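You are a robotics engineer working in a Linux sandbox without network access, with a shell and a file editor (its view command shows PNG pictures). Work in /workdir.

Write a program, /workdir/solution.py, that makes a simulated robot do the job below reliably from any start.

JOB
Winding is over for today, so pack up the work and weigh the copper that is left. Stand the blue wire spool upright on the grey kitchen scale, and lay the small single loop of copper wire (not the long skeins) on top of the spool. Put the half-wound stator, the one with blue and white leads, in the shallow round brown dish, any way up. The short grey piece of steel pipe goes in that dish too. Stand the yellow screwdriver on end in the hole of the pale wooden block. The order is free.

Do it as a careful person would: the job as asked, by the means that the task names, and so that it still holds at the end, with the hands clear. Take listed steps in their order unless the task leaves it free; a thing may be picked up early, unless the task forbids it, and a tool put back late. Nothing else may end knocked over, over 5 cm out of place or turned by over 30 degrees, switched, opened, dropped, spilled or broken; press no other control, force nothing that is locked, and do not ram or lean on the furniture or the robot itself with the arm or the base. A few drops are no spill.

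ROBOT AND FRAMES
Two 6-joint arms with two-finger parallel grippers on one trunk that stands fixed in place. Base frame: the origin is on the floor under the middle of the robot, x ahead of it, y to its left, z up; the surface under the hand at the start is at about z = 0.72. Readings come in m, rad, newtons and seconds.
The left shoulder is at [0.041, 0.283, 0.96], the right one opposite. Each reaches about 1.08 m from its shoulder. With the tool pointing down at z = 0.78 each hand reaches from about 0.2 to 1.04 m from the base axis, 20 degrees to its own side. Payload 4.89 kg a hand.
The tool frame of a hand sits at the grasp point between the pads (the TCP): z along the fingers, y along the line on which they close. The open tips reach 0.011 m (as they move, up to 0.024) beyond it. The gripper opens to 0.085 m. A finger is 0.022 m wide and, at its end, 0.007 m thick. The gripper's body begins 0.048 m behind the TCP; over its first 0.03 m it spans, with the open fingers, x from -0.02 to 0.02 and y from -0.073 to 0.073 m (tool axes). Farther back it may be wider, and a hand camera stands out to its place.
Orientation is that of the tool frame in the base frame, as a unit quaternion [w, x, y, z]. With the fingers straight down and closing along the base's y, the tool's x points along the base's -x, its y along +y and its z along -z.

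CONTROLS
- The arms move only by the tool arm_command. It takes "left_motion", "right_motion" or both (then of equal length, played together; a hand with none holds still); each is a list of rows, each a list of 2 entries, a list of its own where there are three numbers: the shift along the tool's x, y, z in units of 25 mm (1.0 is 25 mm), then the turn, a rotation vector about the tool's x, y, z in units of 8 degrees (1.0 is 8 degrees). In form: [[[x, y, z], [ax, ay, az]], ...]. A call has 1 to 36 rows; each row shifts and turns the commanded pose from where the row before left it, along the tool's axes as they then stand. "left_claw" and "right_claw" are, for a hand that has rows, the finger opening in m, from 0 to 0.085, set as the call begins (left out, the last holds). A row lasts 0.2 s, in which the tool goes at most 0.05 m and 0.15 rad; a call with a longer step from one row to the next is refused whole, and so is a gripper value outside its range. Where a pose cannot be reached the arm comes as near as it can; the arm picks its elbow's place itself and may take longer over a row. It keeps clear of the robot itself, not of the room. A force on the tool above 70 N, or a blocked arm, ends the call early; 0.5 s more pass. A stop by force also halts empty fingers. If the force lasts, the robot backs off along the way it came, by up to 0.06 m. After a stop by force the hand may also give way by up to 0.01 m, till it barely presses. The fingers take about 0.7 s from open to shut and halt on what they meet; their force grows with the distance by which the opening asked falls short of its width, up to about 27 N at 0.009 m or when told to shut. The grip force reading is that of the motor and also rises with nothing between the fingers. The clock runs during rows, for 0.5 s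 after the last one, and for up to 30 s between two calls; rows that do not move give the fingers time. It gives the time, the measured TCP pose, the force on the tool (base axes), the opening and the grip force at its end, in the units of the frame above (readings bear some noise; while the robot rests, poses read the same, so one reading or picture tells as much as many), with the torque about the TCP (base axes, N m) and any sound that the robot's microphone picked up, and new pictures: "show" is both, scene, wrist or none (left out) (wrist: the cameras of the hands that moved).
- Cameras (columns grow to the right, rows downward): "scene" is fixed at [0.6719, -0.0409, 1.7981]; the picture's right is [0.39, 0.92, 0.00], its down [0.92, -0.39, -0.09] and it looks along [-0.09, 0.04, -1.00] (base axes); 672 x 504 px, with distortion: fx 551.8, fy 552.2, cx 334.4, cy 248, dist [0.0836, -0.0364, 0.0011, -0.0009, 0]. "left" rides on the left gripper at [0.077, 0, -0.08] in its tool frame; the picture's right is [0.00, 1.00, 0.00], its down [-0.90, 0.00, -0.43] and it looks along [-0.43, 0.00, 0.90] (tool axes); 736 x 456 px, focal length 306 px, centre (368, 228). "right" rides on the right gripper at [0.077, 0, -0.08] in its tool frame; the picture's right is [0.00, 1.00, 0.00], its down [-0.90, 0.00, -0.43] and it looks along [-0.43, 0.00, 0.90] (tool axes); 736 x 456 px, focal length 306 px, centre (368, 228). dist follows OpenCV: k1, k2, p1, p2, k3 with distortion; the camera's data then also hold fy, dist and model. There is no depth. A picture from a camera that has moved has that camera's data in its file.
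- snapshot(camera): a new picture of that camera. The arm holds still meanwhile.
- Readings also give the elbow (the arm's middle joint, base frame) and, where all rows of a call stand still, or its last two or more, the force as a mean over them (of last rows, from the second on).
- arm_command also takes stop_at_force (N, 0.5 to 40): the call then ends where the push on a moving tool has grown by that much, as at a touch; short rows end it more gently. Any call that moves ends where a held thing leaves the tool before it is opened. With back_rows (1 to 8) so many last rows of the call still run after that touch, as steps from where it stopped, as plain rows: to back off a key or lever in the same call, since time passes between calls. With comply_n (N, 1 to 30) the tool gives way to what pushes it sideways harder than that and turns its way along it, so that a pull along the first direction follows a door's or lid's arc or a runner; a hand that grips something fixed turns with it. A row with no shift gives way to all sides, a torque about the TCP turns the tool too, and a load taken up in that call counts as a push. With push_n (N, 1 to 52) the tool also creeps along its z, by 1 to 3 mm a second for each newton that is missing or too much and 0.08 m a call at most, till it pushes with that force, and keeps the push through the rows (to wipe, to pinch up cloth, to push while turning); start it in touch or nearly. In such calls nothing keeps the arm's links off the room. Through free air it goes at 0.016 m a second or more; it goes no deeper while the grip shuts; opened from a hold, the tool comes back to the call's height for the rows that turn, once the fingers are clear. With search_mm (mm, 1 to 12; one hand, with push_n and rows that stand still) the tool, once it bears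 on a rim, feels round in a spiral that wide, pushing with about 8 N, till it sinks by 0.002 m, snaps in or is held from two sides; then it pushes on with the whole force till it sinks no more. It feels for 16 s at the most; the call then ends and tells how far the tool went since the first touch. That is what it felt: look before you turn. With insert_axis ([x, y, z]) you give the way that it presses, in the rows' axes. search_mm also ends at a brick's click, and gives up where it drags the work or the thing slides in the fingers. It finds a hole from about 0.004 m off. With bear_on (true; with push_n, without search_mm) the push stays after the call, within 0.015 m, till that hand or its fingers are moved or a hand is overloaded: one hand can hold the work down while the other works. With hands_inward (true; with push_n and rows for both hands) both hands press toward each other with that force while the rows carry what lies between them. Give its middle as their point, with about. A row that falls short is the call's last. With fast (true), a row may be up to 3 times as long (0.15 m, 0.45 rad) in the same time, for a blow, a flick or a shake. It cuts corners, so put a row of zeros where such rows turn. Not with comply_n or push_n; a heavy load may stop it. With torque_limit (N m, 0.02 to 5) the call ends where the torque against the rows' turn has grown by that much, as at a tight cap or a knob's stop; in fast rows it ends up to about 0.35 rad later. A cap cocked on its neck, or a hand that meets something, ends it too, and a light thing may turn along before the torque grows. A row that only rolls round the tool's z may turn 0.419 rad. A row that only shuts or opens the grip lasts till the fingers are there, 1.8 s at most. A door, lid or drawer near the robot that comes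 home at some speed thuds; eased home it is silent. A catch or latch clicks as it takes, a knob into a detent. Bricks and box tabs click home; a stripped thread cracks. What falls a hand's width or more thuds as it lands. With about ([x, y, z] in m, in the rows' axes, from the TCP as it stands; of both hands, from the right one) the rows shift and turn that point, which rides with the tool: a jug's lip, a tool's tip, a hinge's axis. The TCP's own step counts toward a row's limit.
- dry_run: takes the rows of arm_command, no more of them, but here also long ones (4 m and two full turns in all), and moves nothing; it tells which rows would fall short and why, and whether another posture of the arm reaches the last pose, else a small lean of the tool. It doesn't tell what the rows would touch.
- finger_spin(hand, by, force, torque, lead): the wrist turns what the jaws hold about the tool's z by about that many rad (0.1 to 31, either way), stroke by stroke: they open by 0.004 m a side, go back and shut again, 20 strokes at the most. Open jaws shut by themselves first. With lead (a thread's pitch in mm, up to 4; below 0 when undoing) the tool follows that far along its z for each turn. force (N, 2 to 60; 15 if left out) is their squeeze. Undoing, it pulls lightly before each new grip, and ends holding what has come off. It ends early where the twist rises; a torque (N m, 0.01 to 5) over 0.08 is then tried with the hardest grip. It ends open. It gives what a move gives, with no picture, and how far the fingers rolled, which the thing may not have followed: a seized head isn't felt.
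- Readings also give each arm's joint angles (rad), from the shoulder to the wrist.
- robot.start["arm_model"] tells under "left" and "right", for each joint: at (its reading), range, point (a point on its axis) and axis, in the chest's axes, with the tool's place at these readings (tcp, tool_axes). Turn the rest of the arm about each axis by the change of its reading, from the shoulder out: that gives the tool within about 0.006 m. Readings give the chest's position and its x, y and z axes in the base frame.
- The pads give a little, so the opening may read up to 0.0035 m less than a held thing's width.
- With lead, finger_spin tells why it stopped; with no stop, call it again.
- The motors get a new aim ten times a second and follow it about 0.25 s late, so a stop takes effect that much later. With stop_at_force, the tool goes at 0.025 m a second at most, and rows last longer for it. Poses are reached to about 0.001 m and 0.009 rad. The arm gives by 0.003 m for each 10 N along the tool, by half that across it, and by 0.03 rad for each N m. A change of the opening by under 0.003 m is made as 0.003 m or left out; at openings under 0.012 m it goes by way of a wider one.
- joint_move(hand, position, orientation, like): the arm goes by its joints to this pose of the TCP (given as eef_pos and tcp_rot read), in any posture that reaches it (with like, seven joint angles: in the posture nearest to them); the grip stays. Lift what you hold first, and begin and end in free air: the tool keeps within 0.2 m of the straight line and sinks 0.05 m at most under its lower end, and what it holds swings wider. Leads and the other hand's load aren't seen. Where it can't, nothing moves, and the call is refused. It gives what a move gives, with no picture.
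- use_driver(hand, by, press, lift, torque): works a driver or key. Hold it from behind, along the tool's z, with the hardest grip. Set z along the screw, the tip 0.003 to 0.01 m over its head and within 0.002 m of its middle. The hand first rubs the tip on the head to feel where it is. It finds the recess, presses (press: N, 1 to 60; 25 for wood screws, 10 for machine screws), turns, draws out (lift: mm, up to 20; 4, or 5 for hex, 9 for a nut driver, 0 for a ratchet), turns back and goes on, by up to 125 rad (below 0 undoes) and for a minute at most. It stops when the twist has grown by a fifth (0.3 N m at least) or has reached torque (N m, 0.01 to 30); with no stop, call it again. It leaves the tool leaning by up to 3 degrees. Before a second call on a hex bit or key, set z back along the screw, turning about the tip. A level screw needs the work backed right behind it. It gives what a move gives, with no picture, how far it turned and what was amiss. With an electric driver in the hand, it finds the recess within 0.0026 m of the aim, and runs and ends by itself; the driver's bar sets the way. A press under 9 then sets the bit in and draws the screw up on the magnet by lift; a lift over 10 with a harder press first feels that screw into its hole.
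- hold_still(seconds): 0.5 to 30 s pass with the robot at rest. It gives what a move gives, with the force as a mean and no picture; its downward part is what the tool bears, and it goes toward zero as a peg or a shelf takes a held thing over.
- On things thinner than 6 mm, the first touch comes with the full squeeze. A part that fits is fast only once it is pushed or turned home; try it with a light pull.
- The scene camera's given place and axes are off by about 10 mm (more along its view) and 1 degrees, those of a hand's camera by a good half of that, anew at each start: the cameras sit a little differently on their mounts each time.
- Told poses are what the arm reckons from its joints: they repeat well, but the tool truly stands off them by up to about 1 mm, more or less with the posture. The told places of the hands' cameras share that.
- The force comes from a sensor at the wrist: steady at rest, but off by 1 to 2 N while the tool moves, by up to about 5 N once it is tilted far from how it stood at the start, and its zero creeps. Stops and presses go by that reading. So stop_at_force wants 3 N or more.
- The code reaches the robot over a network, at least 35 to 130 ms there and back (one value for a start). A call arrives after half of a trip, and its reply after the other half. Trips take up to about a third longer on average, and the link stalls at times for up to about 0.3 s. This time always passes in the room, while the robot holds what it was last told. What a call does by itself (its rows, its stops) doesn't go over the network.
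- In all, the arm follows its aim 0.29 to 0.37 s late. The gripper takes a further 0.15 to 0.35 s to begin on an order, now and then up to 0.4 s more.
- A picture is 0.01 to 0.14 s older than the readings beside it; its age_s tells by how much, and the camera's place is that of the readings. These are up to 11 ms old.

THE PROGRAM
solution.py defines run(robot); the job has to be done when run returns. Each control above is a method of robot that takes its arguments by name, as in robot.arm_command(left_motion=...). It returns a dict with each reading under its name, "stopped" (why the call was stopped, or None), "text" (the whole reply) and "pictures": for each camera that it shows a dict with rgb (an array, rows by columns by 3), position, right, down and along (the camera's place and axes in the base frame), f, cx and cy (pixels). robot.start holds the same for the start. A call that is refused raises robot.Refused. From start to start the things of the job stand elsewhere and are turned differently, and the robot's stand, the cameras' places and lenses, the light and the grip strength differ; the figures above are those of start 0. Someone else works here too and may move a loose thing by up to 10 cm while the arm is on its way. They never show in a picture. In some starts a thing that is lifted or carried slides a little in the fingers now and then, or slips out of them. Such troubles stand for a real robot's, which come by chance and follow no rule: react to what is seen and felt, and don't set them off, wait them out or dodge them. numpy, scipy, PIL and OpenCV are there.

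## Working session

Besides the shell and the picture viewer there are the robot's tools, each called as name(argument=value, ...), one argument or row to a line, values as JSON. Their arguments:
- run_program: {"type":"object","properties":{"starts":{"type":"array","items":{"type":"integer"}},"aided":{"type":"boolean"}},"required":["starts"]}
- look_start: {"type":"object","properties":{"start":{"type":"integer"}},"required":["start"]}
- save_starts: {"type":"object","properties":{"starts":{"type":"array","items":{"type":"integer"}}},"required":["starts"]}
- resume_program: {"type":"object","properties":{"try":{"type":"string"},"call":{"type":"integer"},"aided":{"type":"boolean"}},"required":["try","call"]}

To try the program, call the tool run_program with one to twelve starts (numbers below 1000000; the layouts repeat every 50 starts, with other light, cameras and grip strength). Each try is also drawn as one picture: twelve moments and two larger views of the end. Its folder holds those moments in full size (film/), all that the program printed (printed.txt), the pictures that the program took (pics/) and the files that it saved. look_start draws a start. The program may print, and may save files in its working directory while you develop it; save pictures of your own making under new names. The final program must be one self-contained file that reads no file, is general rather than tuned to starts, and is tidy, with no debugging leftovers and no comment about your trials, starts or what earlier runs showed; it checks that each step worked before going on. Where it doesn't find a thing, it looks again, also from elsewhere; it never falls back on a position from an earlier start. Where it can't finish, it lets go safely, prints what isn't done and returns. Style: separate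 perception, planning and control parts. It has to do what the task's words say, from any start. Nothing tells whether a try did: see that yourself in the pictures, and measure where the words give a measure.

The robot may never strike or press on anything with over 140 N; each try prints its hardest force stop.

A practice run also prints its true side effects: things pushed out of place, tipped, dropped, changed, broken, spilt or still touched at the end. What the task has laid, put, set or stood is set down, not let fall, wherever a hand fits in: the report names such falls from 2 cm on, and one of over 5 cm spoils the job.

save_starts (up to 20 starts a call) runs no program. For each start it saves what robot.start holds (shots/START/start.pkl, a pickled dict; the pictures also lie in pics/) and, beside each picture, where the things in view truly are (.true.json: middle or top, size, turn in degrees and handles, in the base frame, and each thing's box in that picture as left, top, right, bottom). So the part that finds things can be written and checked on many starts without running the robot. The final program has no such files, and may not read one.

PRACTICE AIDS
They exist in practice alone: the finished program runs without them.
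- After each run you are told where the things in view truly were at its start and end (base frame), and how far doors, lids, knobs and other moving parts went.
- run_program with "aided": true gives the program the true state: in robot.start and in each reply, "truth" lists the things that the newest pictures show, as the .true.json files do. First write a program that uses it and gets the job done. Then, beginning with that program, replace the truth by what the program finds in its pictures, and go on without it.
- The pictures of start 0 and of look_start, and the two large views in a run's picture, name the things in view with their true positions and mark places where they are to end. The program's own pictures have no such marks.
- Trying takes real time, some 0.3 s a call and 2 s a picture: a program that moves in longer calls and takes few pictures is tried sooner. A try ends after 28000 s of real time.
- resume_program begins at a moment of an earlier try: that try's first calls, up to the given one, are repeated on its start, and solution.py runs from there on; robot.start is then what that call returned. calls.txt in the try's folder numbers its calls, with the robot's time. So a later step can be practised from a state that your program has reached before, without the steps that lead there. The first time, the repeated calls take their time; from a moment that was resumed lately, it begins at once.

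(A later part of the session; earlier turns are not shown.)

```bash
cd /workdir; cat src/c_flat.py src/d_solid.py
```

```text
# ---------------------------------------------------------------- picture cues

# Ranges of log(red/green), log(green/blue) and log(brightness).
TINTS = {
    "spool blue": ((-0.8, -0.22), (-0.5, -0.12), (2.5, 6.0)),
    "dish brown": ((0.24, 0.6), (0.03, 0.32), (2.5, 5.2)),
    "pale wood": ((0.14, 0.38), (0.2, 0.6), (4.0, 6.0)),
    "light grey": ((-0.08, 0.1), (-0.12, 0.1), (4.5, 6.0)),
    "steel": ((-0.08, 0.2), (-0.12, 0.2), (3.5, 5.0)),
    "copper": ((0.42, 1.0), (0.2, 0.7), (2.5, 6.0)),
    "reddish": ((0.22, 1.3), (-0.3, 0.6), (2.5, 6.0)),
    "amber": ((0.08, 0.6), (0.75, 4.0), (3.5, 6.0)),
    "black": ((-0.12, 0.2), (-0.15, 0.25), (0.0, 4.2)),
    "white": ((-0.08, 0.15), (-0.12, 0.15), (5.0, 6.0)),
}
UNSEEN = 0.3


def disc(radius):
    return cv2.getStructuringElement(cv2.MORPH_ELLIPSE, (2 * int(radius) + 1,) * 2)


def near_wire(redness, step):
    """Where thin streaks are near that are redder than what lies beside them."""
    redness = cv2.GaussianBlur(np.maximum(redness, 0), (0, 0), 0.0008 / step)
    streaks = np.clip(cv2.morphologyEx(redness, cv2.MORPH_TOPHAT, disc(0.008 / step)) / 0.08 - 1, 0, 1)
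    return cv2.GaussianBlur(cv2.dilate(streaks, disc(0.005 / step)), (0, 0), 0.003 / step)


def picture_cues(rgb, names, step=0.001):
    """Maps from 0 to 1 of how well each pixel, `step` wide, shows the named cues.

    The cue "edge" is two maps, the cosine and sine of twice the edge's angle,
    so that it reads alike whichever side of an edge is the brighter.
    """
    log = np.log(rgb.astype(np.float32) + 8)
    tones = (log[..., 0] - log[..., 1], log[..., 1] - log[..., 2], log.mean(axis=-1))
    by_row, by_column = (cv2.Sobel(log, cv2.CV_32F, dx, dy, scale=0.125) for dx, dy in ((0, 1), (1, 0)))
    rr, cc, rc = ((a * b).mean(axis=-1) for a, b in ((by_row, by_row), (by_column, by_column), (by_row, by_column)))
    maps = {}
    for name in names:
        if name == "edge":
            maps[name] = np.dstack([rr - cc, 2 * rc]) / (rr + cc + 0.04 ** 2)[..., None]
        elif name == "blue streak":
            blue = np.clip(-tones[1], 0, 0.6)
            wide = cv2.morphologyEx(cv2.morphologyEx(blue, cv2.MORPH_CLOSE, np.ones((3, 3))), cv2.MORPH_OPEN,
                                    np.ones((9, 9)))
            maps[name] = np.clip((blue - wide - 0.15) / 0.2, 0, 1)
        elif name == "wire":
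            maps[name] = near_wire(tones[0], step)
        elif name == "brightness":
            maps[name] = tones[2]
        elif name == "smooth":
            maps[name] = 0.06 ** 2 / (rr + cc + 0.06 ** 2)
        else:
            outside = sum((np.maximum(np.maximum(low - tone, tone - high), 0) / slack) ** 2
                          for tone, (low, high), slack in zip(tones, TINTS[name], (0.06, 0.08, 0.25)))
            maps[name] = np.exp(-outside)
    return maps


def fused_cues(views, grid, step, names):
    """The cues on a level grid, averaged over the views; near and steep views count most."""
    totals, weights = dict.fromkeys(names, 0.0), np.zeros(grid.shape[:2], np.float32)
    for view in views:
        offsets = view.position - grid
        distance = np.linalg.norm(offsets, axis=-1)
        pixels = view.project(grid)
        seen = cv2.erode(sample(view.clear(), pixels), np.ones((3, 3), np.uint8))
        weight = (seen * (np.maximum(offsets[..., 2], 0) / distance) ** 6 / distance ** 2).astype(np.float32)
        blur = max(0.6, 0.45 * step * view.focal / max(view.position[2] - grid[0, 0, 2], 0.05))
        maps = picture_cues(sample(cv2.GaussianBlur(view.rgb, (0, 0), blur), pixels), names, step)
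        for name in names:
            totals[name] = totals[name] + maps[name] * (weight[..., None] if maps[name].ndim == 3 else weight)
        weights += weight
    unseen = 0.02 / (weights + 0.02)
    share = 1 / (weights + 0.02)
    return {name: total * (share[..., None] if total.ndim == 3 else share) for name, total in totals.items()}, unseen


# ---------------------------------------------------------------- shapes seen from above

@dataclass
class Part:
    """Points of a shape that should show a cue, or lack it. Edges also have their normals' angles."""
    cue: str
    points: np.ndarray
    normals: np.ndarray = None
    weight: float = 1.0
    lacking: bool = False


@dataclass
class Shape:
    """How a thing looks in the level plane that lies `rise` above its support."""
    rise: float
    period: int
    parts: list

    @property
    def radius(self):
        return max(np.linalg.norm(part.points, axis=1).max() for part in self.parts)


def edges(*paths, **options):
    """Edges along paths whose corners are given in millimetres."""
    points, normals = [], []
    for path in paths:
        for start, end in itertools.pairwise(np.asarray(path, float) / 1000):
            count = int(np.ceil(np.linalg.norm(end - start) / 0.001))
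            points += [start + (end - start) * (k + 0.5) / count for k in range(count)]
            normals += [np.radians(bearing(end - start) + 90)] * count
    return Part("edge", np.array(points), np.array(normals), **options)


def area(cue, *paths, **options):
    """The points that lie inside an odd number of these closed paths."""
    reach = int(max(np.abs(path).max() for path in paths)) + 1
    mask = np.zeros((2 * reach + 1,) * 2, np.uint8)
    cv2.fillPoly(mask, [np.round(np.asarray(path)[:, ::-1] + reach).astype(np.int32) for path in paths], 1)
    return Part(cue, (np.argwhere(mask) - reach) / 1000, **options)


def quarters(part):
    """The two ends and the two flanks of an area, so that each has to show."""
    sectors = np.round(np.arctan2(2 * part.points[:, 1], part.points[:, 0]) / (np.pi / 2)) % 4
    return [Part(part.cue, part.points[sectors == sector]) for sector in range(4)]


def circle(radius, u=0.0, v=0.0):
    angles = np.linspace(0, 2 * np.pi, 49)
    return np.stack([u + radius * np.cos(angles), v + radius * np.sin(angles)], axis=1)


def mirrored(*half):
    """The closed path that is symmetric about the shape's axis."""
    half = np.array(half, float)
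    return np.vstack([half, half[::-1] * [1, -1], half[:1]])


def box(start, end, half_width):
    return mirrored((start, half_width), (end, half_width))


def sides(*path):
    return np.array(path, float), np.array(path, float) * [1, -1]


def loop(grown):
    """The egg-shaped middle line of the wire loop, grown outward by some millimetres."""
    path = mirrored((-36, 4), (-31, 14.5), (-23, 20), (-14, 22), (3, 20), (22, 14.5), (32, 8.5), (36, 3))
    return path + grown * unit(path - np.clip(path, [-14, 0], [24, 0]))


SHAPES = {
    "spool": Shape(0.088, 0, [
        edges(circle(62)), edges(circle(15.3), circle(31)),
        area("spool blue", circle(29), circle(17)), area("spool blue", circle(61), circle(33))]),
    "scale": Shape(0.0165, 360, [
        edges(*sides((-90, 85), (90, 85))), edges(box(-109, -109, 65), box(109, 109, 65)),
        edges(box(-97, -73, 30), circle(9, -85, -56), weight=0.4),
        area("light grey", box(-65, 100, 78)), area("smooth", box(-65, 80, 78))]),
    "dish": Shape(0.0385, 0, [
        edges(circle(101)), edges(circle(88)), area("dish brown", circle(99), circle(89))]),
    "block": Shape(0.0435, 90, [
        edges(box(-55, 55, 55)), edges(circle(10)),
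        area("pale wood", box(-52, 52, 52), circle(13)), area("smooth", box(-50, 50, 50), circle(14))]),
    "loop": Shape(0.002, 360, [
        *quarters(area("wire", loop(2), loop(-6))), area("wire", loop(30), loop(20), lacking=True, weight=12)]),
    "pipe": Shape(0.008, 360, [
        *map(edges, sides((-19, 8.2), (-13, 8.2), (-12, 7.5), (20, 7.3))),
        edges(box(-20, -20, 5)), edges(box(21.5, 21.5, 5)), edges(box(-12.7, -12.7, 5), weight=0.5),
        edges(*sides((-8, 2), (18, 2)), *sides((-8, 4.5), (18, 4.5))), area("steel", box(-18, 18, 5)),
        edges(*sides((25, 7.5), (35, 7.5)), lacking=True), edges(*sides((-24, 8), (-34, 8)), lacking=True)]),
    "screwdriver": Shape(0.009, 360, [
        edges(*sides((-94, 9.5), (-81, 10), (-80, 10.5), (-51, 10.5), (-50, 9.5), (-13, 8.5), (2, 4), (54, 3.5))),
        edges(box(-97, -97, 5), box(-81, -81, 8), box(-50, -50, 8), weight=0.7),
        area("black", box(-78, -53, 8)), area("amber", box(-94, -84, 7), box(-47, -8, 7)),
        area("amber", box(0, 52, 2), weight=0.4)]),
}


def stamp(points, values, reach, step):
    """A kernel that takes the mean over the points of a map times the values."""
    kernel = np.zeros((2 * reach + 1,) * 2, np.float32)
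    cells = points / step + reach
    corner, rest = np.floor(cells).astype(int), cells % 1
    for di, dj in itertools.product((0, 1), repeat=2):
        shares = np.abs(1 - di - rest[:, 0]) * np.abs(1 - dj - rest[:, 1])
        np.add.at(kernel, (corner[:, 0] + di, corner[:, 1] + dj), shares * values / len(points))
    return kernel


def shape_scores(shape, yaw, maps, unseen, reach, step):
    """The weighted geometric mean of the parts' matches, less for what should be lacking, all over the maps."""
    total = 0.0
    for part in shape.parts:
        points = part.points @ turn(UP, yaw)[:2, :2].T

        def mean(image, values=1.0):
            return cv2.matchTemplate(image, stamp(points, values, reach, step), cv2.TM_CCORR)

        if part.cue == "edge":
            twice = 2 * (part.normals + np.radians(yaw))
            match = mean(maps["edge"][..., 0], np.cos(twice)) + mean(maps["edge"][..., 1], np.sin(twice))
        else:
            match = mean(maps[part.cue])
        match = 1 - match if part.lacking else (match + 0.25 * UNSEEN) / (1.25 - mean(unseen))
        total = total + part.weight * np.log(np.clip(match, 0.03, 1))
    return np.exp(total / sum(part.weight for part in shape.parts if not part.lacking))


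def match_shape(shape, views, centre, half, height, step, yaws, count=1, partly_hidden=False):
    """The best places of a shape in a level square, best first.

    Its unseen parts count against it, unless it may be `partly_hidden`.
    """
    reach = int(shape.radius / step) + 2
    grid = level_grid(centre, half + reach * step, height, step)
    maps, unseen = fused_cues(views, grid, step, {part.cue for part in shape.parts})
    scores = np.array([shape_scores(shape, yaw, maps, unseen * partly_hidden, reach, step) for yaw in yaws])
    best, places = scores.max(axis=0), grid[reach:-reach, reach:-reach]
    sightings = []
    for _ in range(count):
        cell = np.unravel_index(best.argmax(), best.shape)
        yaw = yaws[scores[:, cell[0], cell[1]].argmax()]
        sightings.append(Sighting(places[cell], turn(UP, yaw), float(best[cell])))
        best = np.where(np.linalg.norm(places - places[cell], axis=-1) < 0.8 * shape.radius, 0, best)
    return sightings


def find_shape(shape, views, centre, half, support, count):
    """Search coarsely over all turns, then fit the best places finely, either end first."""
    height = support + shape.rise
    coarse = float(np.clip(shape.radius / 35, 0.0015, 0.003))
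    yaw_step = min(np.degrees(2.5 * coarse / shape.radius), 10)
    yaws = np.arange(0, shape.period, yaw_step) if shape.period else [0]
    sightings = []
    for rough in match_shape(shape, views, centre, half, height, coarse, yaws, count):
        near = [rough.yaw + end + yaw_step * k / 4 for end in range(0, shape.period, 180) for k in range(-4, 5)]
        sightings += match_shape(shape, views, rough.point, 0.011, height, coarse / 2, near or [0])
    return best_first(sightings)


def find_pipe(views, centre, half, support, count):
    """Other things share its outline, but they do not look the same all along their length."""
    sightings = find_shape(SHAPES["pipe"], views, centre, half, support, count)
    for sighting in sightings:
        tube = sighting.place(level_grid([0.005, 0], 0.012, 0, 0.001)[:, 7:-7])
        brightness = fused_cues(views, tube, 0.001, {"brightness"})[0]["brightness"]
        sighting.score /= 1 + ((brightness - brightness.mean(axis=0)).std() / 0.15) ** 4
    return best_first(sightings)


def reddish_patch(views, centre, radius):
    """The area and the middle of what is reddish on a level disc."""
    step = 0.001
    grid = level_grid(centre, radius, centre[2], step)
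    share = fused_cues(views, grid, step, {"reddish"})[0]["reddish"] * (np.linalg.norm(grid - centre, axis=-1) < radius)
    return share.sum() * step ** 2, np.average(grid.reshape(-1, 3), axis=0, weights=share.ravel() + 1e-9)

# ---------------------------------------------------------------- bodies in space

@dataclass
class Strand:
    """A line in a body's own frame that shows a tint, or edges at `radius` to both sides of it.

    `grace` is the match that it is granted where it does not show.
    """
    cue: str
    points: np.ndarray
    tangents: np.ndarray
    radius: float
    weight: float
    grace: float


def strand(cue, *paths, radius=0.0, weight=1.0, grace=0.05, count=16):
    """Evenly spaced points along paths that are given in millimetres."""
    points, tangents = [], []
    for path in map(np.asarray, paths):
        lengths = np.r_[0, np.cumsum(np.linalg.norm(np.diff(path, axis=0), axis=1))]
        knots = np.stack([np.interp(np.linspace(0, lengths[-1], count + 1), lengths, c) for c in path.T], axis=1)
        points.append((knots[1:] + knots[:-1]) / 2000)
        tangents.append(unit(np.diff(knots, axis=0)))
    return Strand(cue, np.vstack(points), np.vstack(tangents), radius / 1000, weight, grace)


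def ring(radius, height):
    return np.c_[circle(radius), np.full(49, height)]


def spine(start, end):
    return (0, 0, start), (0, 0, end)


# The stator's frame sits half way along its shaft, with z toward the long end and x toward the blue lead.
# The leads can bend, so they count for little.
BLUE_LEAD = ((29.5, -0.5, -6), (29, -2, 5), (28, -4, 20), (25.5, -6.5, 35), (20, -9, 47), (12, -11, 53),
             (3, -12, 59), (-3, -12, 66), (-10, -8, 74), (-13, -1, 78), (-9, 4, 74), (-3, 3, 67), (0, 2, 61))
WHITE_LEADS = (((-27, -6, 5), (-34, -10, 17), (-38, -12, 30), (-37, -11, 45), (-29, -10, 58), (-18, -7, 67)),
               ((-24, -6, 10), (-26, -7, 22), (-28, -5, 35), (-26, -2, 48), (-20, -1, 58), (-10, 0, 64)))
STATOR = [
    strand("blue streak", BLUE_LEAD, count=30, weight=0.7, grace=0.5),
    strand("white", *WHITE_LEADS, count=8, weight=0.5, grace=0.15),
    strand("copper", ring(29, -15)), strand("edge", spine(-10, 58), radius=6.2, count=8),
    strand("edge", ring(51.3, -19), count=24), strand("edge", spine(-40, -19), radius=51.8, count=3, weight=0.5)]
STATOR_HULL = np.vstack([ring(51, -18), ring(51, -41), ring(7, -60), ring(7, 60)]) / 1000

# The screwdriver's frame sits at its tip, with z toward the handle.
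SCREWDRIVER = [
    strand("black", spine(150, 173), count=6), strand("amber", spine(179, 191), spine(100, 144), count=6),
    strand("edge", spine(148, 177), radius=10.2, count=6), strand("edge", spine(112, 145), radius=9.4, count=6),
    strand("edge", spine(44, 92), radius=3.7, count=8), strand("edge", spine(3, 40), radius=1.8, count=8)]


def body_maps(view, body, blur):
    """The cues that a body needs, widened by `blur` pixels, and where the view is clear."""
    maps = picture_cues(cv2.GaussianBlur(view.rgb, (0, 0), 0.6), {line.cue for line in body})
    clear = view.clear()
    for name, image in maps.items():
        if name == "edge":
            maps[name] = cv2.GaussianBlur(image, (0, 0), blur) * clear[..., None]
        else:
            maps[name] = cv2.GaussianBlur(cv2.dilate(image, disc(blur)), (0, 0), blur) * clear
    return maps, clear


def body_scores(body, views, cue_maps, points, rotations):
    """The weighted geometric mean of the strands' matches, for each pose."""
    total = 0.0
    for line in body:
        places = points[:, None] + line.points @ rotations.transpose(0, 2, 1)
        tangents = line.tangents @ rotations.transpose(0, 2, 1)
        matches, weights = 0.01, 0.2
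        for view, (maps, clear) in zip(views, cue_maps):
            if line.cue == "edge":
                side = line.radius * unit(np.cross(tangents, places - view.position))
                outline = np.hstack([places + side, places - side])
                pixels = view.project(outline)
                step = unit(view.project(outline + 0.001 * np.hstack([tangents, tangents])) - pixels)
                twice = np.stack([step[..., 0] ** 2 - step[..., 1] ** 2, -2 * step[..., 0] * step[..., 1]], axis=-1)
                match = (sample(maps["edge"], pixels) * twice).sum(axis=-1)
            else:
                pixels = view.project(places)
                match = sample(maps[line.cue], pixels)
            matches, weights = matches + match.mean(axis=1), weights + sample(clear, pixels).mean(axis=1)
        total = total + line.weight * np.log(np.clip(matches / weights, 0, 1) + line.grace)
    return np.exp(total / sum(line.weight for line in body))


def scattered(points, rotations, random, shift, twist):
    """The poses, each shifted and twisted at random in its own axes."""
    shifts, twists = random.normal(size=(2, len(points), 3))
    return (points + np.einsum("nij,nj->ni", rotations, shifts * shift),
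            rotations @ Rotation.from_rotvec(twists * twist, degrees=True).as_matrix())


# The stages of a fit: blur in pixels, scatter of place and turn, and how many poses are kept.
STAGES = ((4, 0.004, 8, 100), (2, 0.002, 4, 30), (1, 0.0007, 1.5, 10))


def fit_body(body, views, points, rotations, shifts=(1, 1, 1), twists=(1, 1, 1), stages=STAGES):
    """Breed the given poses, on ever sharper cues, into the one that best matches the views.

    `shifts` and `twists` tell along and about which of its own axes the body is free.
    """
    random = np.random.default_rng(0)
    for blur, shift, twist, kept in stages:
        cue_maps = [body_maps(view, body, blur) for view in views]
        for _ in range(8):
            scores = body_scores(body, views, cue_maps, points, rotations)
            best = np.argsort(-scores)[:kept]
            parents = np.resize(best, 500)
            spread = np.r_[np.zeros(kept), random.uniform(0.1, 1.3, 500 - kept)][:, None]
            points, rotations = scattered(points[parents], rotations[parents], random,
                                          spread * shift * shifts, spread * twist * twists)
    return Sighting(points[0], rotations[0], float(scores.max()))


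def find_stator(views, centre, half, support, count):
    """Try resting poses whose blue lead runs through a thin blue streak, then all leans about the core found."""
    random = np.random.default_rng(0)
    lead, tries = STATOR[0].points, 30000 // len(views)
    points, rotations = [], []
    for view in views:
        pixels = np.argwhere(body_maps(view, STATOR[:1], 0.5)[0]["blue streak"] > 0.5)[:, ::-1]
        pixels = pixels[np.abs(view.on_plane(pixels, support + 0.09) - centre)[:, :2].max(axis=1) < half + 0.08]
        if len(pixels):
            tilts = np.where(random.random(tries) < 0.6, 24, random.uniform(0, 130, tries))
            angles = np.c_[random.uniform(0, 360, tries), tilts, random.uniform(0, 360, tries)]
            turned = Rotation.from_euler("ZYZ", angles, degrees=True).as_matrix()
            offsets = np.einsum("nij,nj->ni", turned, random.choice(lead, tries))
            heights = support - (turned[:, 2] @ STATOR_HULL.T).min(axis=1) + offsets[:, 2]
            points.append(view.on_plane(random.choice(pixels, tries), heights[:, None]) - offsets)
            rotations.append(turned)
    if not points:
        return []
    points, rotations = np.vstack(points), np.vstack(rotations)
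    tinted = [line for line in STATOR if line.cue != "edge"]
    rough = body_scores(tinted, views, [body_maps(view, tinted, 5) for view in views], points, rotations)
    sightings = []
    for _ in range(count):
        near = np.linalg.norm(points - points[rough.argmax()], axis=1) < 0.06
        best = np.argsort(-rough * near)[:500]
        sightings.append(fit_body(STATOR, views, points[best], rotations[best]))
        rough[near] = 0
    sightings = best_first(sightings)
    core, leans = np.array([0, 0, -0.018]), rotations[:8000]
    second_fit = fit_body(STATOR, views, sightings[0].place(core) - leans @ core, leans,
                          stages=((1.5, 0.002, 5, 150), (1.5, 0.002, 4, 60), STAGES[-1]))
    return best_first([second_fit, sightings[0]])[:1] + sightings[1:]


def fit_body_near(body, views, pose, shift, twist, count=3000):
    """Fit a body that may be off a pose by so much along and about each of its axes."""
    points, rotations = scattered(np.tile(pose.point, (count, 1)), np.tile(pose.axes, (count, 1, 1)),
                                  np.random.default_rng(0), shift, twist)
    return fit_body(body, views, points, rotations, np.sign(shift), np.sign(twist))


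def find_lying_screwdriver(views, centre, half, support, count):
    """Its outline gives the rough place; the fit in space allows for an end that is propped up."""
    sightings = []
    for flat in find_shape(SHAPES["screwdriver"], views, centre, half, support, count):
        rough = Pose(flat.place([0.097, 0, 0]), tool_axes(-flat.axes[:, 0], flat.axes[:, 1]))
        sightings.append(fit_body_near(SCREWDRIVER, views, rough, (0.008, 0.003, 0.004), (1.5, 4, 0)))
    return best_first(sightings)


def find_held_screwdriver(views, expected):
    """The fingers keep it in their middle plane, in which it may have slid or swung."""
    return fit_body_near(SCREWDRIVER, views, expected, (0.02, 0, 0.012), (0, 9, 0))


def find_standing_screwdriver(views, pivot):
    """The best match among the leans at which its shaft runs through `pivot`, inside the bore."""
    leans = itertools.product(range(0, 360, 3), np.arange(0, 36, 1.5), (0,))
    rotations = np.repeat(Rotation.from_euler("ZYZ", list(leans), degrees=True).as_matrix(), 3, axis=0)
    points = pivot - rotations[:, :, 2] * np.resize([0.014, 0.018, 0.022], len(rotations))[:, None]
    scores = body_scores(SCREWDRIVER, views, [body_maps(view, SCREWDRIVER, 1.5) for view in views], points, rotations)
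    return Sighting(points[scores.argmax()], rotations[scores.argmax()], float(scores.max()))


# ---------------------------------------------------------------- things by name

# The match from which a sighting counts as the thing itself.
SURE = {"spool": 0.45, "scale": 0.6, "dish": 0.58, "block": 0.58, "loop": 0.54, "pipe": 0.38, "stator": 0.52,
        "screwdriver": 0.5, "held screwdriver": 0.33, "standing screwdriver": 0.4}
REACH = 1.05


def find(name, views, centre, half, support, count):
    """Sightings of a thing that rests at the height `support`, in a square about `centre` and within reach."""
    finder = {"stator": find_stator, "screwdriver": find_lying_screwdriver, "pipe": find_pipe}.get(name)
    sightings = (finder or functools.partial(find_shape, SHAPES[name]))(views, centre, half, support, count)
    return [sighting for sighting in sightings if np.linalg.norm(sighting.point[:2]) < REACH]


def match_in_place(name, view, sighting):
    """How well a new view shows a thing where it was last seen."""
    if name in SHAPES and name != "screwdriver":
        return match_shape(SHAPES[name], [view], sighting.point, 0.005, sighting.point[2], 0.001,
                           sighting.yaw + np.arange(-3, 4), partly_hidden=True)[0].score
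    body = STATOR if name == "stator" else SCREWDRIVER
    points, rotations = scattered(np.tile(sighting.point, (1000, 1)), np.tile(sighting.axes, (1000, 1, 1)),
                                  np.random.default_rng(0), 0.002, 0.7)
    return body_scores(body, [view], [body_maps(view, body, 1)], points, rotations).max()
```

```bash
cd /workdir; cat src/e_control.py
```

```text
# ======================================================================
# Control
# ======================================================================

WIDE_OPEN = 0.085
FINGER_LINK = 0.057
LEAST_GRIP = 0.4        # newtons that the fingers feel of the softest load
STILL = [[0.0, 0.0, 0.0], [0.0, 0.0, 0.0]]


class Setback(Exception):
    """Something went wrong that a new attempt may mend."""


def tip_reach(opening):
    """How far the finger tips stand out beyond the tool's origin."""
    return np.sqrt(FINGER_LINK ** 2 - (opening / 2 - 0.0062) ** 2) - 0.033


def rows_along(poses, pace, twist=7.0):
    """Rows that lead from each pose straight to the next, by at most `pace` and `twist` a row."""
    rows = []
    for start, end in itertools.pairwise(poses):
        shift, rotation = start.local(end.point), start.turn_to(end)
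        count = int(max(np.linalg.norm(shift) / pace, np.linalg.norm(rotation) / twist)) + 1
        for k in range(count):
            done = Rotation.from_rotvec(rotation * k / count, degrees=True)
            rows.append([(done.inv().apply(shift) / count / 0.025).tolist(), (rotation / count / 8).tolist()])
    return rows


@dataclass
class Load:
    """What a hand holds: its hull in tool axes, the openings that it fills, and the way it has come."""
    hull: np.ndarray
    widths: tuple
    trail: list


class Hand:
    """One arm with its gripper and camera."""

    def __init__(self, robot, side, readings):
        self.robot, self.side, self.readings = robot, side, readings
        self.outward = 1 if side == "left" else -1
        self.mount_error = np.zeros(6)
        self.load = None

    @property
    def pose(self):
        w, x, y, z = self.readings[f"{self.side}_tcp_rot"]
        return Pose(np.array(self.readings[f"{self.side}_eef_pos"]), Rotation.from_quat([x, y, z, w]).as_matrix())

    @property
    def width(self):
        return self.readings[f"{self.side}_width"]

    @property
    def grip_force(self):
        return self.readings[f"{self.side}_finger_force"]

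    def is_at(self, pose):
        return (np.linalg.norm(self.pose.point - pose.point) < 0.008
                and np.linalg.norm(self.pose.turn_to(pose)) < 4)

    def fingers(self):
        """Convex bodies that cover the fingers."""
        half = self.width / 2
        pad = np.array(list(itertools.product((-0.012, 0.012), (half - 0.001, half + 0.013),
                                              (-0.02, tip_reach(self.width) + 0.001))))
        links = np.array([(x, y, z) for x in (-0.02, 0.02) for y, z in (
            (half, -0.022), (half + 0.022, -0.016), (half + 0.04, -0.04), (0, -0.06), (0.075, -0.06))])
        return [self.pose.place(body * [1, side, 1]) for body in (pad, links) for side in (1, -1)]

    def view(self, hidden=()):
        """A new picture, in which the hand's fingers, its load and the `hidden` bodies are masked."""
        blockers = [*self.fingers(), *hidden] + ([self.pose.place(self.load.hull)] if self.load else [])
        view = View(self.side, self.robot.snapshot(camera=self.side)["pictures"][self.side], blockers)
        view.mount(self.mount_error)
        return view

    def reaches(self, poses):
        rows = rows_along([self.pose, *poses], pace=0.12, twist=25)
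        return len(rows) <= 36 and "fall short" not in self.robot.dry_run(**{f"{self.side}_motion": rows})["text"]

    def play(self, rows, opening=None, touch=None):
        """Run the rows. Tells whether a push of `touch` newtons ended them."""
        options = {f"{self.side}_claw": opening, "stop_at_force": touch}
        options = {name: value for name, value in options.items() if value is not None}
        for first in range(0, len(rows), 36):
            self.readings.update(self.robot.arm_command(**{f"{self.side}_motion": rows[first:first + 36]}, **options))
            stopped = self.readings["stopped"]
            self.check_load(stopped)
            if stopped and "as was asked" not in stopped:
                raise Setback(f"the {self.side} arm was stopped: {stopped}")
            if stopped:
                return True
        return False

    def feels_load(self):
        return self.width >= self.load.widths[0] and self.grip_force > LEAST_GRIP

    def check_load(self, stopped):
        """A thing that has only slid is felt again once the fingers have settled."""
        if self.load and (not self.feels_load() or "left the tool" in (stopped or "")):
            self.readings.update(self.robot.hold_still(seconds=2))
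            if not self.feels_load():
                self.load = None
                raise Setback("it slipped out of the fingers")

    def feel(self, *poses, touch, pace=0.003, opening=None):
        """Move through the poses till something is touched, and tell whether it was."""
        if self.load:
            self.load.trail += [self.pose, *poses[:-1]]
        return self.play(rows_along([self.pose, *poses], pace), opening, touch)

    def move(self, *poses, touch=None, pace=0.04, opening=None):
        """Move through the poses; with `touch`, slowly and giving up at anything in the way."""
        if self.feel(*poses, touch=touch, pace=pace, opening=opening):
            raise Setback("something was in the way")
        if not self.is_at(poses[-1]):
            raise Setback("a pose was out of reach")

    def approach(self, pose, opening=None):
        """Come as near to a pose as the arm can, and settle."""
        self.play(rows_along([self.pose, pose], 0.04) + [STILL] * 2, opening)

    def rest(self, seconds=1.0):
        """Hold still, and give the mean force on the tool."""
        self.readings.update(self.robot.hold_still(seconds=seconds))
        self.check_load(self.readings["stopped"])
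        return np.array(self.readings[f"{self.side}_force"])

    def grip(self, opening, widths, hull):
        """Close on a thing that should leave the fingers between `widths` apart."""
        self.play([STILL] * 8, opening)
        if not widths[0] <= self.width <= widths[1]:
            raise Setback(f"the fingers closed to {self.width * 1000:.0f} mm")
        self.load = Load(self.pose.local(hull), widths, [])

    def open(self, opening):
        self.load = None
        self.play([STILL] * 7, opening)
```

```bash
cd /workdir; sed -n 1,330p src/f_plan.py
```

```text
# ======================================================================
# Planning
# ======================================================================

# The radius and the height of each thing as it stands or lies.
SIZES = {"spool": (0.063, 0.088), "scale": (0.11, 0.018), "dish": (0.101, 0.04), "block": (0.07, 0.045),
         "loop": (0.041, 0.008), "pipe": (0.022, 0.017), "stator": (0.055, 0.135), "screwdriver": (0.1, 0.022)}
# For things that others can rest on: how far from their middle, and how high over their foot.
TOPS = {"spool": (0.05, 0.088), "scale": (0.095, 0.018), "dish": (0.09, 0.007), "block": (0.06, 0.045)}
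WORK_CENTRE, WORK_HALF = np.array([0.62, 0.0, 0.0]), 0.46
# Views of the left hand, mirrored for the right: aim x, aim y, distance, tool yaw, slant of the sight line.
SURVEY = ((0.40, 0.14, 0.38, 0, 0), (0.52, 0.08, 0.30, -80, 20), (0.62, 0.16, 0.36, 60, 15),
          (0.76, 0.06, 0.30, 0, 38), (0.78, 0.10, 0.34, -70, 15), (0.82, 0.14, 0.36, 0, 5))


class Lost(Setback):
    """A thing is nowhere to be seen, though the whole bench has been searched."""


class Bench:
    """Knows where things are, and moves the hands about to find out."""

    def __init__(self, robot):
        readings = dict(robot.start)
        self.hands = [Hand(robot, side, readings) for side in ("left", "right")]
        self.table = NOMINAL_TABLE
        self.overview, self.close_up = [], []
        self.seen = {}
        self.expected = {}

    @property
    def travel_height(self):
        return self.table + 0.24

    def other(self, hand):
        return self.hands[hand is self.hands[0]]

    def hands_for(self, point):
        """Both hands, the one on the point's side first."""
        return self.hands if point[1] > -0.03 else self.hands[::-1]

    def rise(self, hand):
        if hand.pose.point[2] < self.travel_height - 0.01:
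            hand.approach(hand.pose.at_height(self.travel_height))

    def park(self, hand):
        aside = Pose(np.array([0.45, 0.47 * hand.outward, self.table + 0.3]), downward())
        if not hand.is_at(aside):
            self.rise(hand)
            hand.approach(aside, WIDE_OPEN)

    def call(self, hand):
        """Make room for this hand, unless the other one is busy."""
        if not self.other(hand).load:
            self.park(self.other(hand))

    def make_ready(self, hand):
        """Make room for this hand, and draw it in if its arm is stretched."""
        self.call(hand)
        if hand.pose.point[0] > 0.78:
            hand.approach(Pose(np.array([0.74, hand.pose.point[1], self.travel_height]), downward()))

    def look(self, hand, aim, distance, yaw, slant):
        """A view of `aim` along a line that slants toward the heading `yaw`."""
        axes = downward(yaw, slant - 13)
        pose = Pose(aim - distance * downward(yaw, slant)[:, 2] - axes @ CAMERA_IN_TOOL, axes)
        self.call(hand)
        if hand.pose.point[2] < self.table + 0.16:
            self.rise(hand)
        hand.approach(pose, WIDE_OPEN)
        return hand.view(self.other(hand).fingers() if self.other(hand).load else ())

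    def survey(self, hands, variation=0):
        """Look over the whole bench; each variation does it from other places."""
        self.overview = []
        for hand in hands:
            for x, y, distance, yaw, slant in SURVEY:
                aim = np.array([x - 0.04 * variation, (y + 0.1 * variation) * hand.outward, self.table])
                self.overview.append(self.look(hand, aim, distance + 0.04 * variation, yaw * hand.outward, slant))

    def start(self):
        """Survey the bench, calibrate the cameras on it, and note where the large things are."""
        self.survey(self.hands[::-1])
        errors, self.table = calibrate(self.overview)
        for hand in self.hands:
            hand.mount_error = errors[hand.side]
        for name in ("spool", "scale", "dish", "block", "stator"):
            self.note(name, self.clues(name))

    def note(self, name, sightings):
        """Keep the best of the sightings if it is sure, and tell whether it is."""
        sure = bool(sightings) and sightings[0].score >= SURE[name]
        if sure:
            self.seen[name] = sightings[0]
        return sure

    def update(self, name, views):
        """Note a known thing anew if these views show it, and tell whether they do."""
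        return self.note(name, find(name, views, self.seen[name].point, 0.125, self.table, count=2))

    def clues(self, name):
        """The places where the overview shows something like this thing."""
        return find(name, self.overview, WORK_CENTRE, WORK_HALF, self.table, count=10 if name == "pipe" else 4)

    def foot(self, name):
        """The height on which a level thing rests."""
        return self.seen[name].point[2] - SHAPES[name].rise

    def support(self, name, point):
        """The height of what the named thing would rest on at this point."""
        return max([self.table] + [self.foot(base) + height for base, (radius, height) in TOPS.items()
                                   if base in self.seen and base != name and (name not in TOPS or name == "spool")
                                   and level_distance(point, self.seen[base].point) < radius])

    def examine(self, name, point, hand):
        """Look closely about a point, and give the best sighting of the thing there, if any."""
        distance = 0.25 if name in ("pipe", "loop") else 0.29 if name in ("stator", "spool", "screwdriver") else 0.35
        angles = ((-55, 5), (0, 10), (55, 5)) if name == "pipe" else ((-55, 22), (0, 8), (55, 22))
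        aim = at_height(point, self.support(name, point) + SIZES[name][1] / 2)
        self.close_up = [self.look(hand, aim, distance, yaw * hand.outward, slant) for yaw, slant in angles]
        supports = {self.support(name, place) for place in level_grid(point, 0.12, 0, 0.02).reshape(-1, 3)}
        sightings = [sighting for support in supports
                     for sighting in find(name, self.close_up, point, 0.125, support, count=3)
                     if name in ("stator", "screwdriver") or self.support(name, sighting.point) == support]
        return next((sighting for sighting in best_first(sightings) if sighting.score >= SURE[name]), None)

    def places_for(self, name, hands):
        """Where to look for a thing: where it should be, then wherever a survey shows its like."""
        if name in self.expected:
            yield self.expected.pop(name)
        if name in self.seen:
            yield middle_of(name, self.seen[name])
        else:
            yield from (middle_of(name, clue) for clue in self.clues(name)[:3])
        for variation in (0, 1):
            print(f"Looking over the bench for the {name}.")
            self.survey(hands, variation)
            yield from (middle_of(name, clue) for clue in self.clues(name)[:3])

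    def locate(self, name):
        free = [hand for hand in self.hands if not hand.load]
        for point in self.places_for(name, free):
            hand = next(hand for hand in self.hands_for(point) if hand in free)
            sighting = self.examine(name, point, hand)
            if sighting and level_distance(middle_of(name, sighting), point) > 0.04:
                sighting = self.examine(name, middle_of(name, sighting), hand)
            if sighting:
                self.seen[name] = sighting
                return sighting
        raise Lost(f"the {name} was not found")

    def still_there(self, name, hand):
        return match_in_place(name, hand.view(), self.seen[name]) >= 0.8 * SURE[name]

    def clear_height(self, name, start, end):
        """The height at which the foot of a carried thing passes over all that is on its way."""
        tops = [self.support(other, sighting.point) + SIZES[other][1] for other, sighting in self.seen.items()
                if other != name and distance_to_way(middle_of(other, sighting), start, end) < SIZES[other][0] + 0.07]
        return max(tops + [self.table + 0.025]) + 0.016


def middle_of(name, sighting):
    return sighting.place([0, 0, 0.097]) if name == "screwdriver" else sighting.point


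class Transfer:
    """One thing that is to be taken up and set down on or in a target."""
    thing = target = goal = None
    opening = None          # of the fingers, to pass round the thing
    squeeze = 0.0           # the opening that is asked for to hold it
    widths = None           # between which the fingers stand while they hold it
    hang = 0.028            # how far its foot is under the tool's origin
    hover = 0.07            # how far above the grasp the hand takes its last look
    leeway = 0.05           # how much lower than planned it may come to rest
    touch = 4               # the force at which a guarded move stops
    stays_visible = True

    def __init__(self, bench):
        self.bench, self.hand = bench, None
        self.inside = None      # the thing's frame, told in the tool's
        self.misses = []
        self.headroom = 0.0

    def grasps(self, thing, hand):
        """Tool poses at which the hand can take the thing, best first."""
        raise NotImplementedError

    def hull(self, thing):
        """Points about the thing as it lies."""
        raise NotImplementedError

    def drop_pose(self, target, held):
        """The tool's pose when the thing rests at its goal, given the pose in which it is carried."""
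        raise NotImplementedError

    def is_done(self):
        raise NotImplementedError

    def carried(self, thing, grasp):
        """The tool's pose once the thing is ready to be lifted."""
        return grasp

    def lift(self, thing, hand):
        hand.move(self.carried(thing, hand.pose).shifted(0.02 * UP), pace=0.004)

    def route(self, held, drop):
        """The way from where the thing was taken to just above its goal."""
        height = self.bench.clear_height(self.thing, held.point, drop.point) + self.hang + self.headroom
        height = max(height, held.point[2], drop.point[2] + 0.018)
        return [held.at_height(height), drop.at_height(height)]

    def hands(self, point, target):
        return self.bench.hands_for(point)

    def plan(self, thing, target):
        """The first hand and grasp that reach all the way, leaving out those that have failed here."""
        point = middle_of(self.thing, thing)
        self.misses = [miss for miss in self.misses if level_distance(miss[0], point) < 0.01]
        choices = [(hand, number, grasp) for hand in self.hands(point, target)
                   for number, grasp in enumerate(self.grasps(thing, hand))]
        for hand, number, grasp in sorted(choices, key=lambda c: sum(m[1:] == c[:2] for m in self.misses)):
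            self.bench.make_ready(hand)
            self.inside = grasp.relative(thing)
            held = self.carried(thing, grasp)
            drop = self.drop_pose(target, held)
            if hand.reaches([*self.way_in(grasp), grasp, *self.route(held, drop), drop]):
                self.misses.append((point, hand, number))
                return hand, grasp
        raise Setback("no hand reaches it")

    def way_in(self, grasp):
        """A pose high over the grasp, and the one from which the fingers go straight in."""
        hovering = grasp.shifted(-self.hover * grasp.axes[:, 2])
        return hovering.at_height(max(hovering.point[2], self.bench.table + 0.17)), hovering

    def take(self, thing, hand, grasp):
        overhead, hovering = self.way_in(grasp)
        hand.move(overhead, opening=self.opening)
        hand.move(hovering, touch=self.touch)
        if not self.bench.still_there(self.thing, hand):
            raise Setback("it is no longer where it was seen")
        self.reach_in(hand, grasp)
        hand.grip(self.squeeze, self.widths, self.hull(thing))

    def reach_in(self, hand, grasp):
        if hand.feel(grasp, touch=self.touch) and np.linalg.norm(hand.pose.point - grasp.point) > 0.005:
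            raise Setback("the fingers met something above it")

    def carry(self, hand):
        """Bring the thing over its goal, and find the target anew if it has been moved meanwhile."""
        held = hand.pose
        for _ in range(2):
            drop = self.drop_pose(self.bench.seen[self.target], held)
            route = self.route(held, drop)
            if hand.feel(*route, touch=self.touch + 2, pace=0.04) or not hand.is_at(route[-1]):
                self.headroom += 0.05
                raise Setback("its way was barred")
            if self.bench.still_there(self.target, hand):
                return drop
            hand.move(route[0], touch=self.touch + 2)
            self.bench.locate(self.target)
            self.bench.call(hand)
        raise Setback(f"the {self.target} is not where it was seen")

    def set_down(self, hand, drop):
        """Lower it till it rests. A touch that comes early may be a mere jolt, so it is felt for again."""
        for _ in range(3):
            if not hand.feel(drop.shifted(-self.leeway * UP), touch=self.touch):
                raise Setback(f"the {self.target} was not felt under it")
            if hand.pose.point[2] < drop.point[2] + 0.004:
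                break
        if hand.pose.point[2] > drop.point[2] + 0.02:
            raise Setback("it met something above its goal")

    def release(self, hand):
        hand.open(self.opening)
        hand.approach(hand.pose.shifted(-0.05 * hand.pose.axes[:, 2]))

    def perform(self):
        target = self.bench.locate(self.target)
        thing = self.bench.locate(self.thing)
        self.hand, grasp = self.plan(thing, target)
        self.take(thing, self.hand, grasp)
        self.misses.pop()
        self.lift(thing, self.hand)
        self.set_down(self.hand, self.carry(self.hand))
        self.let_go()

    def let_go(self):
        """Leave the thing where the hand is, and draw back."""
        hand, self.hand = self.hand, None
        self.bench.expected[self.thing] = hand.pose.point
        self.release(hand)
        self.bench.rise(hand)

    def put_back(self, hand):
        """Take the thing back the way it came; where that is barred, lower it till it rests."""
        way = hand.load.trail[::-1]
        self.bench.call(hand)
        try:
            if way:
                hand.move(*way[:-1], way[-1].at_height(min(way[-1].point[2] + 0.015, way[0].point[2])))
        finally:
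            if hand.load:
                hand.feel(hand.pose.at_height(self.bench.table), touch=self.touch)

    def back_out(self):
        """After a setback: put down what is still held, and draw back."""
        if self.hand and self.hand.load:
            try:
                self.put_back(self.hand)
            except Setback as trouble:
                print(f"While putting the {self.thing} back, {trouble}.")
        if self.hand:
            self.let_go()


def both_ways(yaw):
    """The two tool yaws that close along the same line, the lesser turn first."""
    return sorted((wrap(yaw), wrap(yaw + 180)), key=abs)


class PipeIntoDish(Transfer):
    thing, target, goal = "pipe", "dish", "the pipe in the dish"
    opening, widths = 0.027, (0.0125, 0.0195)
    stays_visible = False

    def grasps(self, thing, hand):
```

```bash
cd /workdir; sed -n 331,800p src/f_plan.py
```

```text
        return [Pose(thing.point + 0.02 * UP, downward(yaw)) for yaw in both_ways(thing.yaw)]

    def hull(self, thing):
        return cylinder(thing.place([-0.022, 0, 0]), thing.place([0.022, 0, 0]), 0.009)

    def drop_pose(self, target, held):
        """Near the wall, which leaves the middle to the stator."""
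        return Pose(at_height(target.point + 0.058 * X, self.bench.table + 0.037), downward())

    def is_done(self):
        pipe = self.bench.locate("pipe")
        self.bench.update("dish", self.bench.close_up)
        return level_distance(pipe.point, self.bench.seen["dish"].point) < 0.085


class StatorIntoDish(Transfer):
    """Takes it by the shaft, beside the leads, and rights it on its stub before lifting."""
    thing, target, goal = "stator", "dish", "the stator in the dish"
    opening, widths = 0.05, (0.0105, 0.016)
    hang, touch = 0.106, 5

    def grasps(self, thing, hand):
        """Along the shaft if the arm reaches that far; else upright, or leaning away from the robot."""
        shaft = thing.axes[:, 2]
        level = np.cross(UP, shaft) if shaft[2] < 0.97 else thing.axes[:, 1]
        choices = [tool_axes(fingers, side * closing) for closing in (thing.axes[:, 1], level, np.cross(X, shaft))
                   for fingers in (-shaft, -shaft - UP, -UP, 0.2 * X - UP, 0.4 * X - UP) for side in (1, -1)]
        return [Pose(thing.place([0, 0, 0.038]) - 0.008 * axes[:, 2], axes)
                for axes in sorted(choices, key=lambda axes: axes[1, 1] < 0) if axes[2, 2] < -0.8]

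    def hull(self, thing):
        return np.vstack([thing.place(STATOR_HULL), cylinder(thing.place([0, 0, -0.04]), thing.point, 0.056)])

    @staticmethod
    def righting(thing, grasp):
        tilt = angle_between(thing.axes[:, 2], UP)
        axis = np.cross(thing.axes[:, 2], UP)
        return grasp.arc(axis, tilt if tilt < 40 else 0, thing.place([0, 0, -0.06]))

    def carried(self, thing, grasp):
        return self.righting(thing, grasp)[-1]

    def lift(self, thing, hand):
        way = [pose.shifted(0.002 * UP) for pose in self.righting(thing, hand.pose)]
        hand.move(*way, way[-1].shifted(0.02 * UP), pace=0.004)

    def drop_pose(self, target, held):
        """A little off the middle, away from the pipe."""
        pipe = self.bench.seen.get("pipe", target)
        shaft = target.point + 0.012 * unit(at_height(target.point - pipe.point, 0))
        return held.shifted(shaft - held.place(self.inside.point)).at_height(self.bench.table + 0.004 + self.hang)

    def is_done(self):
        core = self.bench.locate("stator").place([0, 0, -0.03])
        self.bench.update("dish", self.bench.close_up)
        return level_distance(core, self.bench.seen["dish"].point) < 0.055 and core[2] < self.bench.table + 0.065


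class SpoolOntoScale(Transfer):
    """Takes it with one finger in its hole and the other on the rim of its upper flange."""
    thing, target, goal = "spool", "scale", "the spool on the scale"
    opening, widths = 0.066, (0.045, 0.058)
    hang, leeway, touch = 0.088, 0.014, 5
    off_centre = 0.0365
    empty_force = np.zeros(3)

    def grasps(self, thing, hand):
        return [Pose(thing.point + side * self.off_centre * heading(yaw + 90), downward(yaw))
                for side in (hand.outward, -hand.outward) for yaw in (0, 35, -35)]

    def hull(self, thing):
        return cylinder(thing.point, thing.point - self.hang * UP, 0.065)

    def reach_in(self, hand, grasp):
        self.empty_force = hand.rest()
        super().reach_in(hand, grasp)

    def lift(self, thing, hand):
        """Ease it off the cloth, which clings to it, and draw it out from under its neighbours."""
        for rise in (0.003, 0.001, 0.001, 0.002):
            hand.move(hand.pose.shifted(rise * UP))
            hand.rest(5)
        for _ in range(2):
            hand.move(hand.pose.shifted(0.004 * UP), pace=0.002)
            hand.rest()
        way = unit(at_height(self.pan() - thing.point, 0))
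        hand.move(hand.pose.shifted(0.025 * way + 0.006 * UP), pace=0.002, touch=self.touch)
        if level_distance(hand.rest(), self.empty_force) > 2:
            raise Setback("it is caught on something")
        hand.move(hand.pose.shifted(0.025 * way + 0.016 * UP), pace=0.003, touch=self.touch)

    def pan(self):
        """The middle of the scale's pan, clear of its display and its button."""
        return at_height(self.bench.seen["scale"].place([0.022, 0, 0]), self.bench.table + TOPS["scale"][1])

    def drop_pose(self, target, held):
        return held.shifted(self.pan() + self.hang * UP - held.place(self.inside.point))

    def release(self, hand):
        """It can wedge on the finger in its hole: push the finger through till its weight is gone."""
        if not hand.load:
            return super().release(hand)
        hand.approach(hand.pose.shifted(-0.003 * UP))
        hand.open(self.opening)
        resting = hand.pose
        for _ in range(4):
            hand.feel(resting.shifted(-0.008 * UP), touch=25)
            hand.feel(resting.shifted(0.009 * UP), touch=25)
            if hand.rest()[2] > self.empty_force[2] - 3:
                break
        hand.feel(resting.shifted(0.04 * UP), touch=4)

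    def is_done(self):
        spool = self.bench.locate("spool")
        return level_distance(spool.point, self.pan()) < 0.025


class LoopOntoSpool(Transfer):
    """Takes it across its width, at first with a squeeze from which it springs back."""
    thing, target, goal = "loop", "spool", "the wire loop on the spool"
    hang, touch = 0.024, 3
    # Opening, squeeze and widths. A squeeze fans its turns out, so that the next has to be wider and firmer.
    grips = ((0.064, 0.033, (0.025, 0.04)), (0.078, 0.024, (0.016, 0.032)), (0.078, 0.0, (0.0015, 0.022)))
    squeezes = 0
    skim = 0.0003

    def plan(self, thing, target):
        self.opening, self.squeeze, self.widths = self.grips[min(self.squeezes, len(self.grips) - 1)]
        return super().plan(thing, target)

    def grasps(self, thing, hand):
        return [Pose(thing.place([-0.003, 0, tip_reach(self.opening)]), downward(yaw)) for yaw in both_ways(thing.yaw)]

    def hull(self, thing):
        return cylinder(thing.place([-0.04, 0, 0]), thing.place([0.04, 0, 0]), 0.018)

    def reach_in(self, hand, grasp):
        """The wire is thin and the tips reach farther as they close: close by steps, skimming its support."""
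        hand.move(grasp.shifted(0.003 * UP), touch=self.touch, pace=0.004)
        if not hand.feel(grasp.shifted(-0.012 * UP), touch=self.touch, pace=0.001):
            raise Setback("the fingers did not meet what it lies on")
        floor = hand.pose.point[2] - tip_reach(hand.width) + self.skim
        self.squeezes += 1
        for opening in np.linspace(self.opening, self.squeeze, round((self.opening - self.squeeze) / 0.006) + 1)[1:]:
            hand.approach(hand.pose.at_height(floor + tip_reach(opening)), opening)

    def drop_pose(self, target, held):
        return Pose(target.point + self.hang * UP, downward())

    def is_done(self):
        """Handling changes its shape, but on the blue spool its colour tells."""
        spool = self.bench.locate("spool")
        size, middle = reddish_patch(self.bench.close_up, spool.point, 0.058)
        return size > 0.0004 and level_distance(middle, spool.point) < 0.028


class ScrewdriverIntoBlock(Transfer):
    """Sets it in tip first, and leans it on the rim before letting go: from upright it can topple out."""
    thing, target, goal = "screwdriver", "block", "the screwdriver in the block"
    opening, widths = 0.034, (0.015, 0.0245)
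    bore_depth, rest_lean = 0.034, 25
    facing = 0              # the heading from the bore to the wrist that holds it

    def grasps(self, thing, hand):
        """Across the handle, with the camera toward its butt."""
        axes = tool_axes(-UP, np.cross(-UP, thing.axes[:, 2]))
        return [Pose(thing.place([0, 0, length]) - 0.017 * axes[:, 2], axes) for length in (0.133, 0.163, 0.118)]

    def hull(self, thing):
        return cylinder(thing.point, thing.place([0, 0, 0.194]), 0.002)

    def hands(self, point, target):
        return self.bench.hands_for(target.point)

    def plan(self, thing, target):
        outward = self.hands(thing.point, target)[0].outward
        for self.facing in (0, 45 * outward):
            with contextlib.suppress(Setback):
                return super().plan(thing, target)
        self.facing = 90 * outward
        return super().plan(thing, target)

    def pivot(self):
        """The middle of the bore."""
        return at_height(self.bench.seen["block"].point, self.bench.table + TOPS["block"][1] - self.bore_depth / 2)

    def drop_pose(self, target, held):
        """The screwdriver upright, with its tip on the floor of the bore."""
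        axes = tool_axes(UP, heading(self.facing + 90)) @ self.inside.axes.T
        return Pose(self.pivot() - self.bore_depth / 2 * UP - axes @ self.inside.point, axes)

    def route(self, held, drop):
        above = drop.shifted((self.bore_depth + 0.03) * UP)
        return [held.at_height(above.point[2]), Pose(above.point, downward(self.facing)), above]

    def watch(self, observer, yaws):
        """Views of the bore and what is above it, from the observer's side."""
        return [self.bench.look(observer, self.pivot() + 0.05 * UP, 0.36, yaw, 40) for yaw in yaws]

    def carry(self, hand):
        """Bring it over the bore, and aim its tip with the other hand's camera."""
        observer = self.bench.other(hand)
        across = min(both_ways(self.facing + 90), key=lambda yaw: abs(yaw + 60 * observer.outward))
        hand.move(*self.route(hand.pose, self.drop_pose(None, None)), pace=0.02)
        for _ in range(4):
            views = self.watch(observer, [across])
            held = find_held_screwdriver(views, hand.pose.carrying(self.inside))
            if held.score < SURE["held screwdriver"]:
                continue
            self.inside = hand.pose.relative(held)
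            if not self.bench.update("block", views):
                self.bench.locate("block")
            drop = self.drop_pose(None, None)
            if level_distance(held.point, self.pivot()) < 0.0025 and angle_between(held.axes[:, 2], UP) < 2.3:
                return drop
            if level_distance(drop.point, hand.pose.point) > 0.02:
                self.bench.park(observer)
            hand.move(drop.shifted((self.bore_depth + 0.025) * UP), pace=0.01)
        raise Setback("its tip could not be aimed at the bore")

    def set_down(self, hand, drop):
        hand.move(drop.at_height(hand.pose.point[2]))
        super().set_down(hand, drop)
        lifted = hand.pose.shifted(0.002 * UP)
        hand.move(lifted, *lifted.arc(heading(self.facing - 90), self.rest_lean, self.pivot()), pace=0.004)
        hand.feel(hand.pose.shifted(-0.012 * hand.pose.carrying(self.inside).axes[:, 2]), touch=3, pace=0.0015)

    def is_done(self):
        observer = self.bench.hands_for(self.pivot())[1]
        views = self.watch(observer, [-90 * observer.outward, -60 * observer.outward])
        return find_standing_screwdriver(views, self.pivot()).score >= SURE["standing screwdriver"]


ATTEMPTS = 8


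def accomplish(transfer, check_first):
    """Try till the transfer is seen to be done, and tell whether it is."""
    for attempt in range(ATTEMPTS):
        try:
            if attempt or not check_first:
                transfer.perform()
            if transfer.is_done():
                return True
            print(f"The {transfer.thing} has not ended where it should.")
        except Setback as trouble:
            print(f"Setback with the {transfer.thing}: {trouble}.")
            transfer.back_out()
            if isinstance(trouble, Lost):
                break
    return False


def run(robot):
    bench = Bench(robot)
    transfers = [kind(bench) for kind in (PipeIntoDish, StatorIntoDish, SpoolOntoScale, LoopOntoSpool,
                                          ScrewdriverIntoBlock)]
    done = dict.fromkeys((transfer.thing for transfer in transfers), False)
    try:
        bench.start()
        for transfer in transfers:
            if done.get(transfer.target, True):
                done[transfer.thing] = accomplish(transfer, check_first=False)
        for transfer in transfers[:-1]:
            if done[transfer.thing] and transfer.stays_visible:
                done[transfer.thing] = accomplish(transfer, check_first=True)
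    except (Setback, robot.Refused) as trouble:
        print(f"Giving up: {trouble}.")
    try:
        for transfer in transfers:
            transfer.back_out()
        for hand in bench.hands:
            bench.park(hand)
    except (Setback, robot.Refused) as trouble:
        print(f"While drawing back, {trouble}.")
    missing = [transfer.goal for transfer in transfers if not done[transfer.thing]]
    print(f"Not done: {', '.join(missing)}." if missing else "The job is done.")
```

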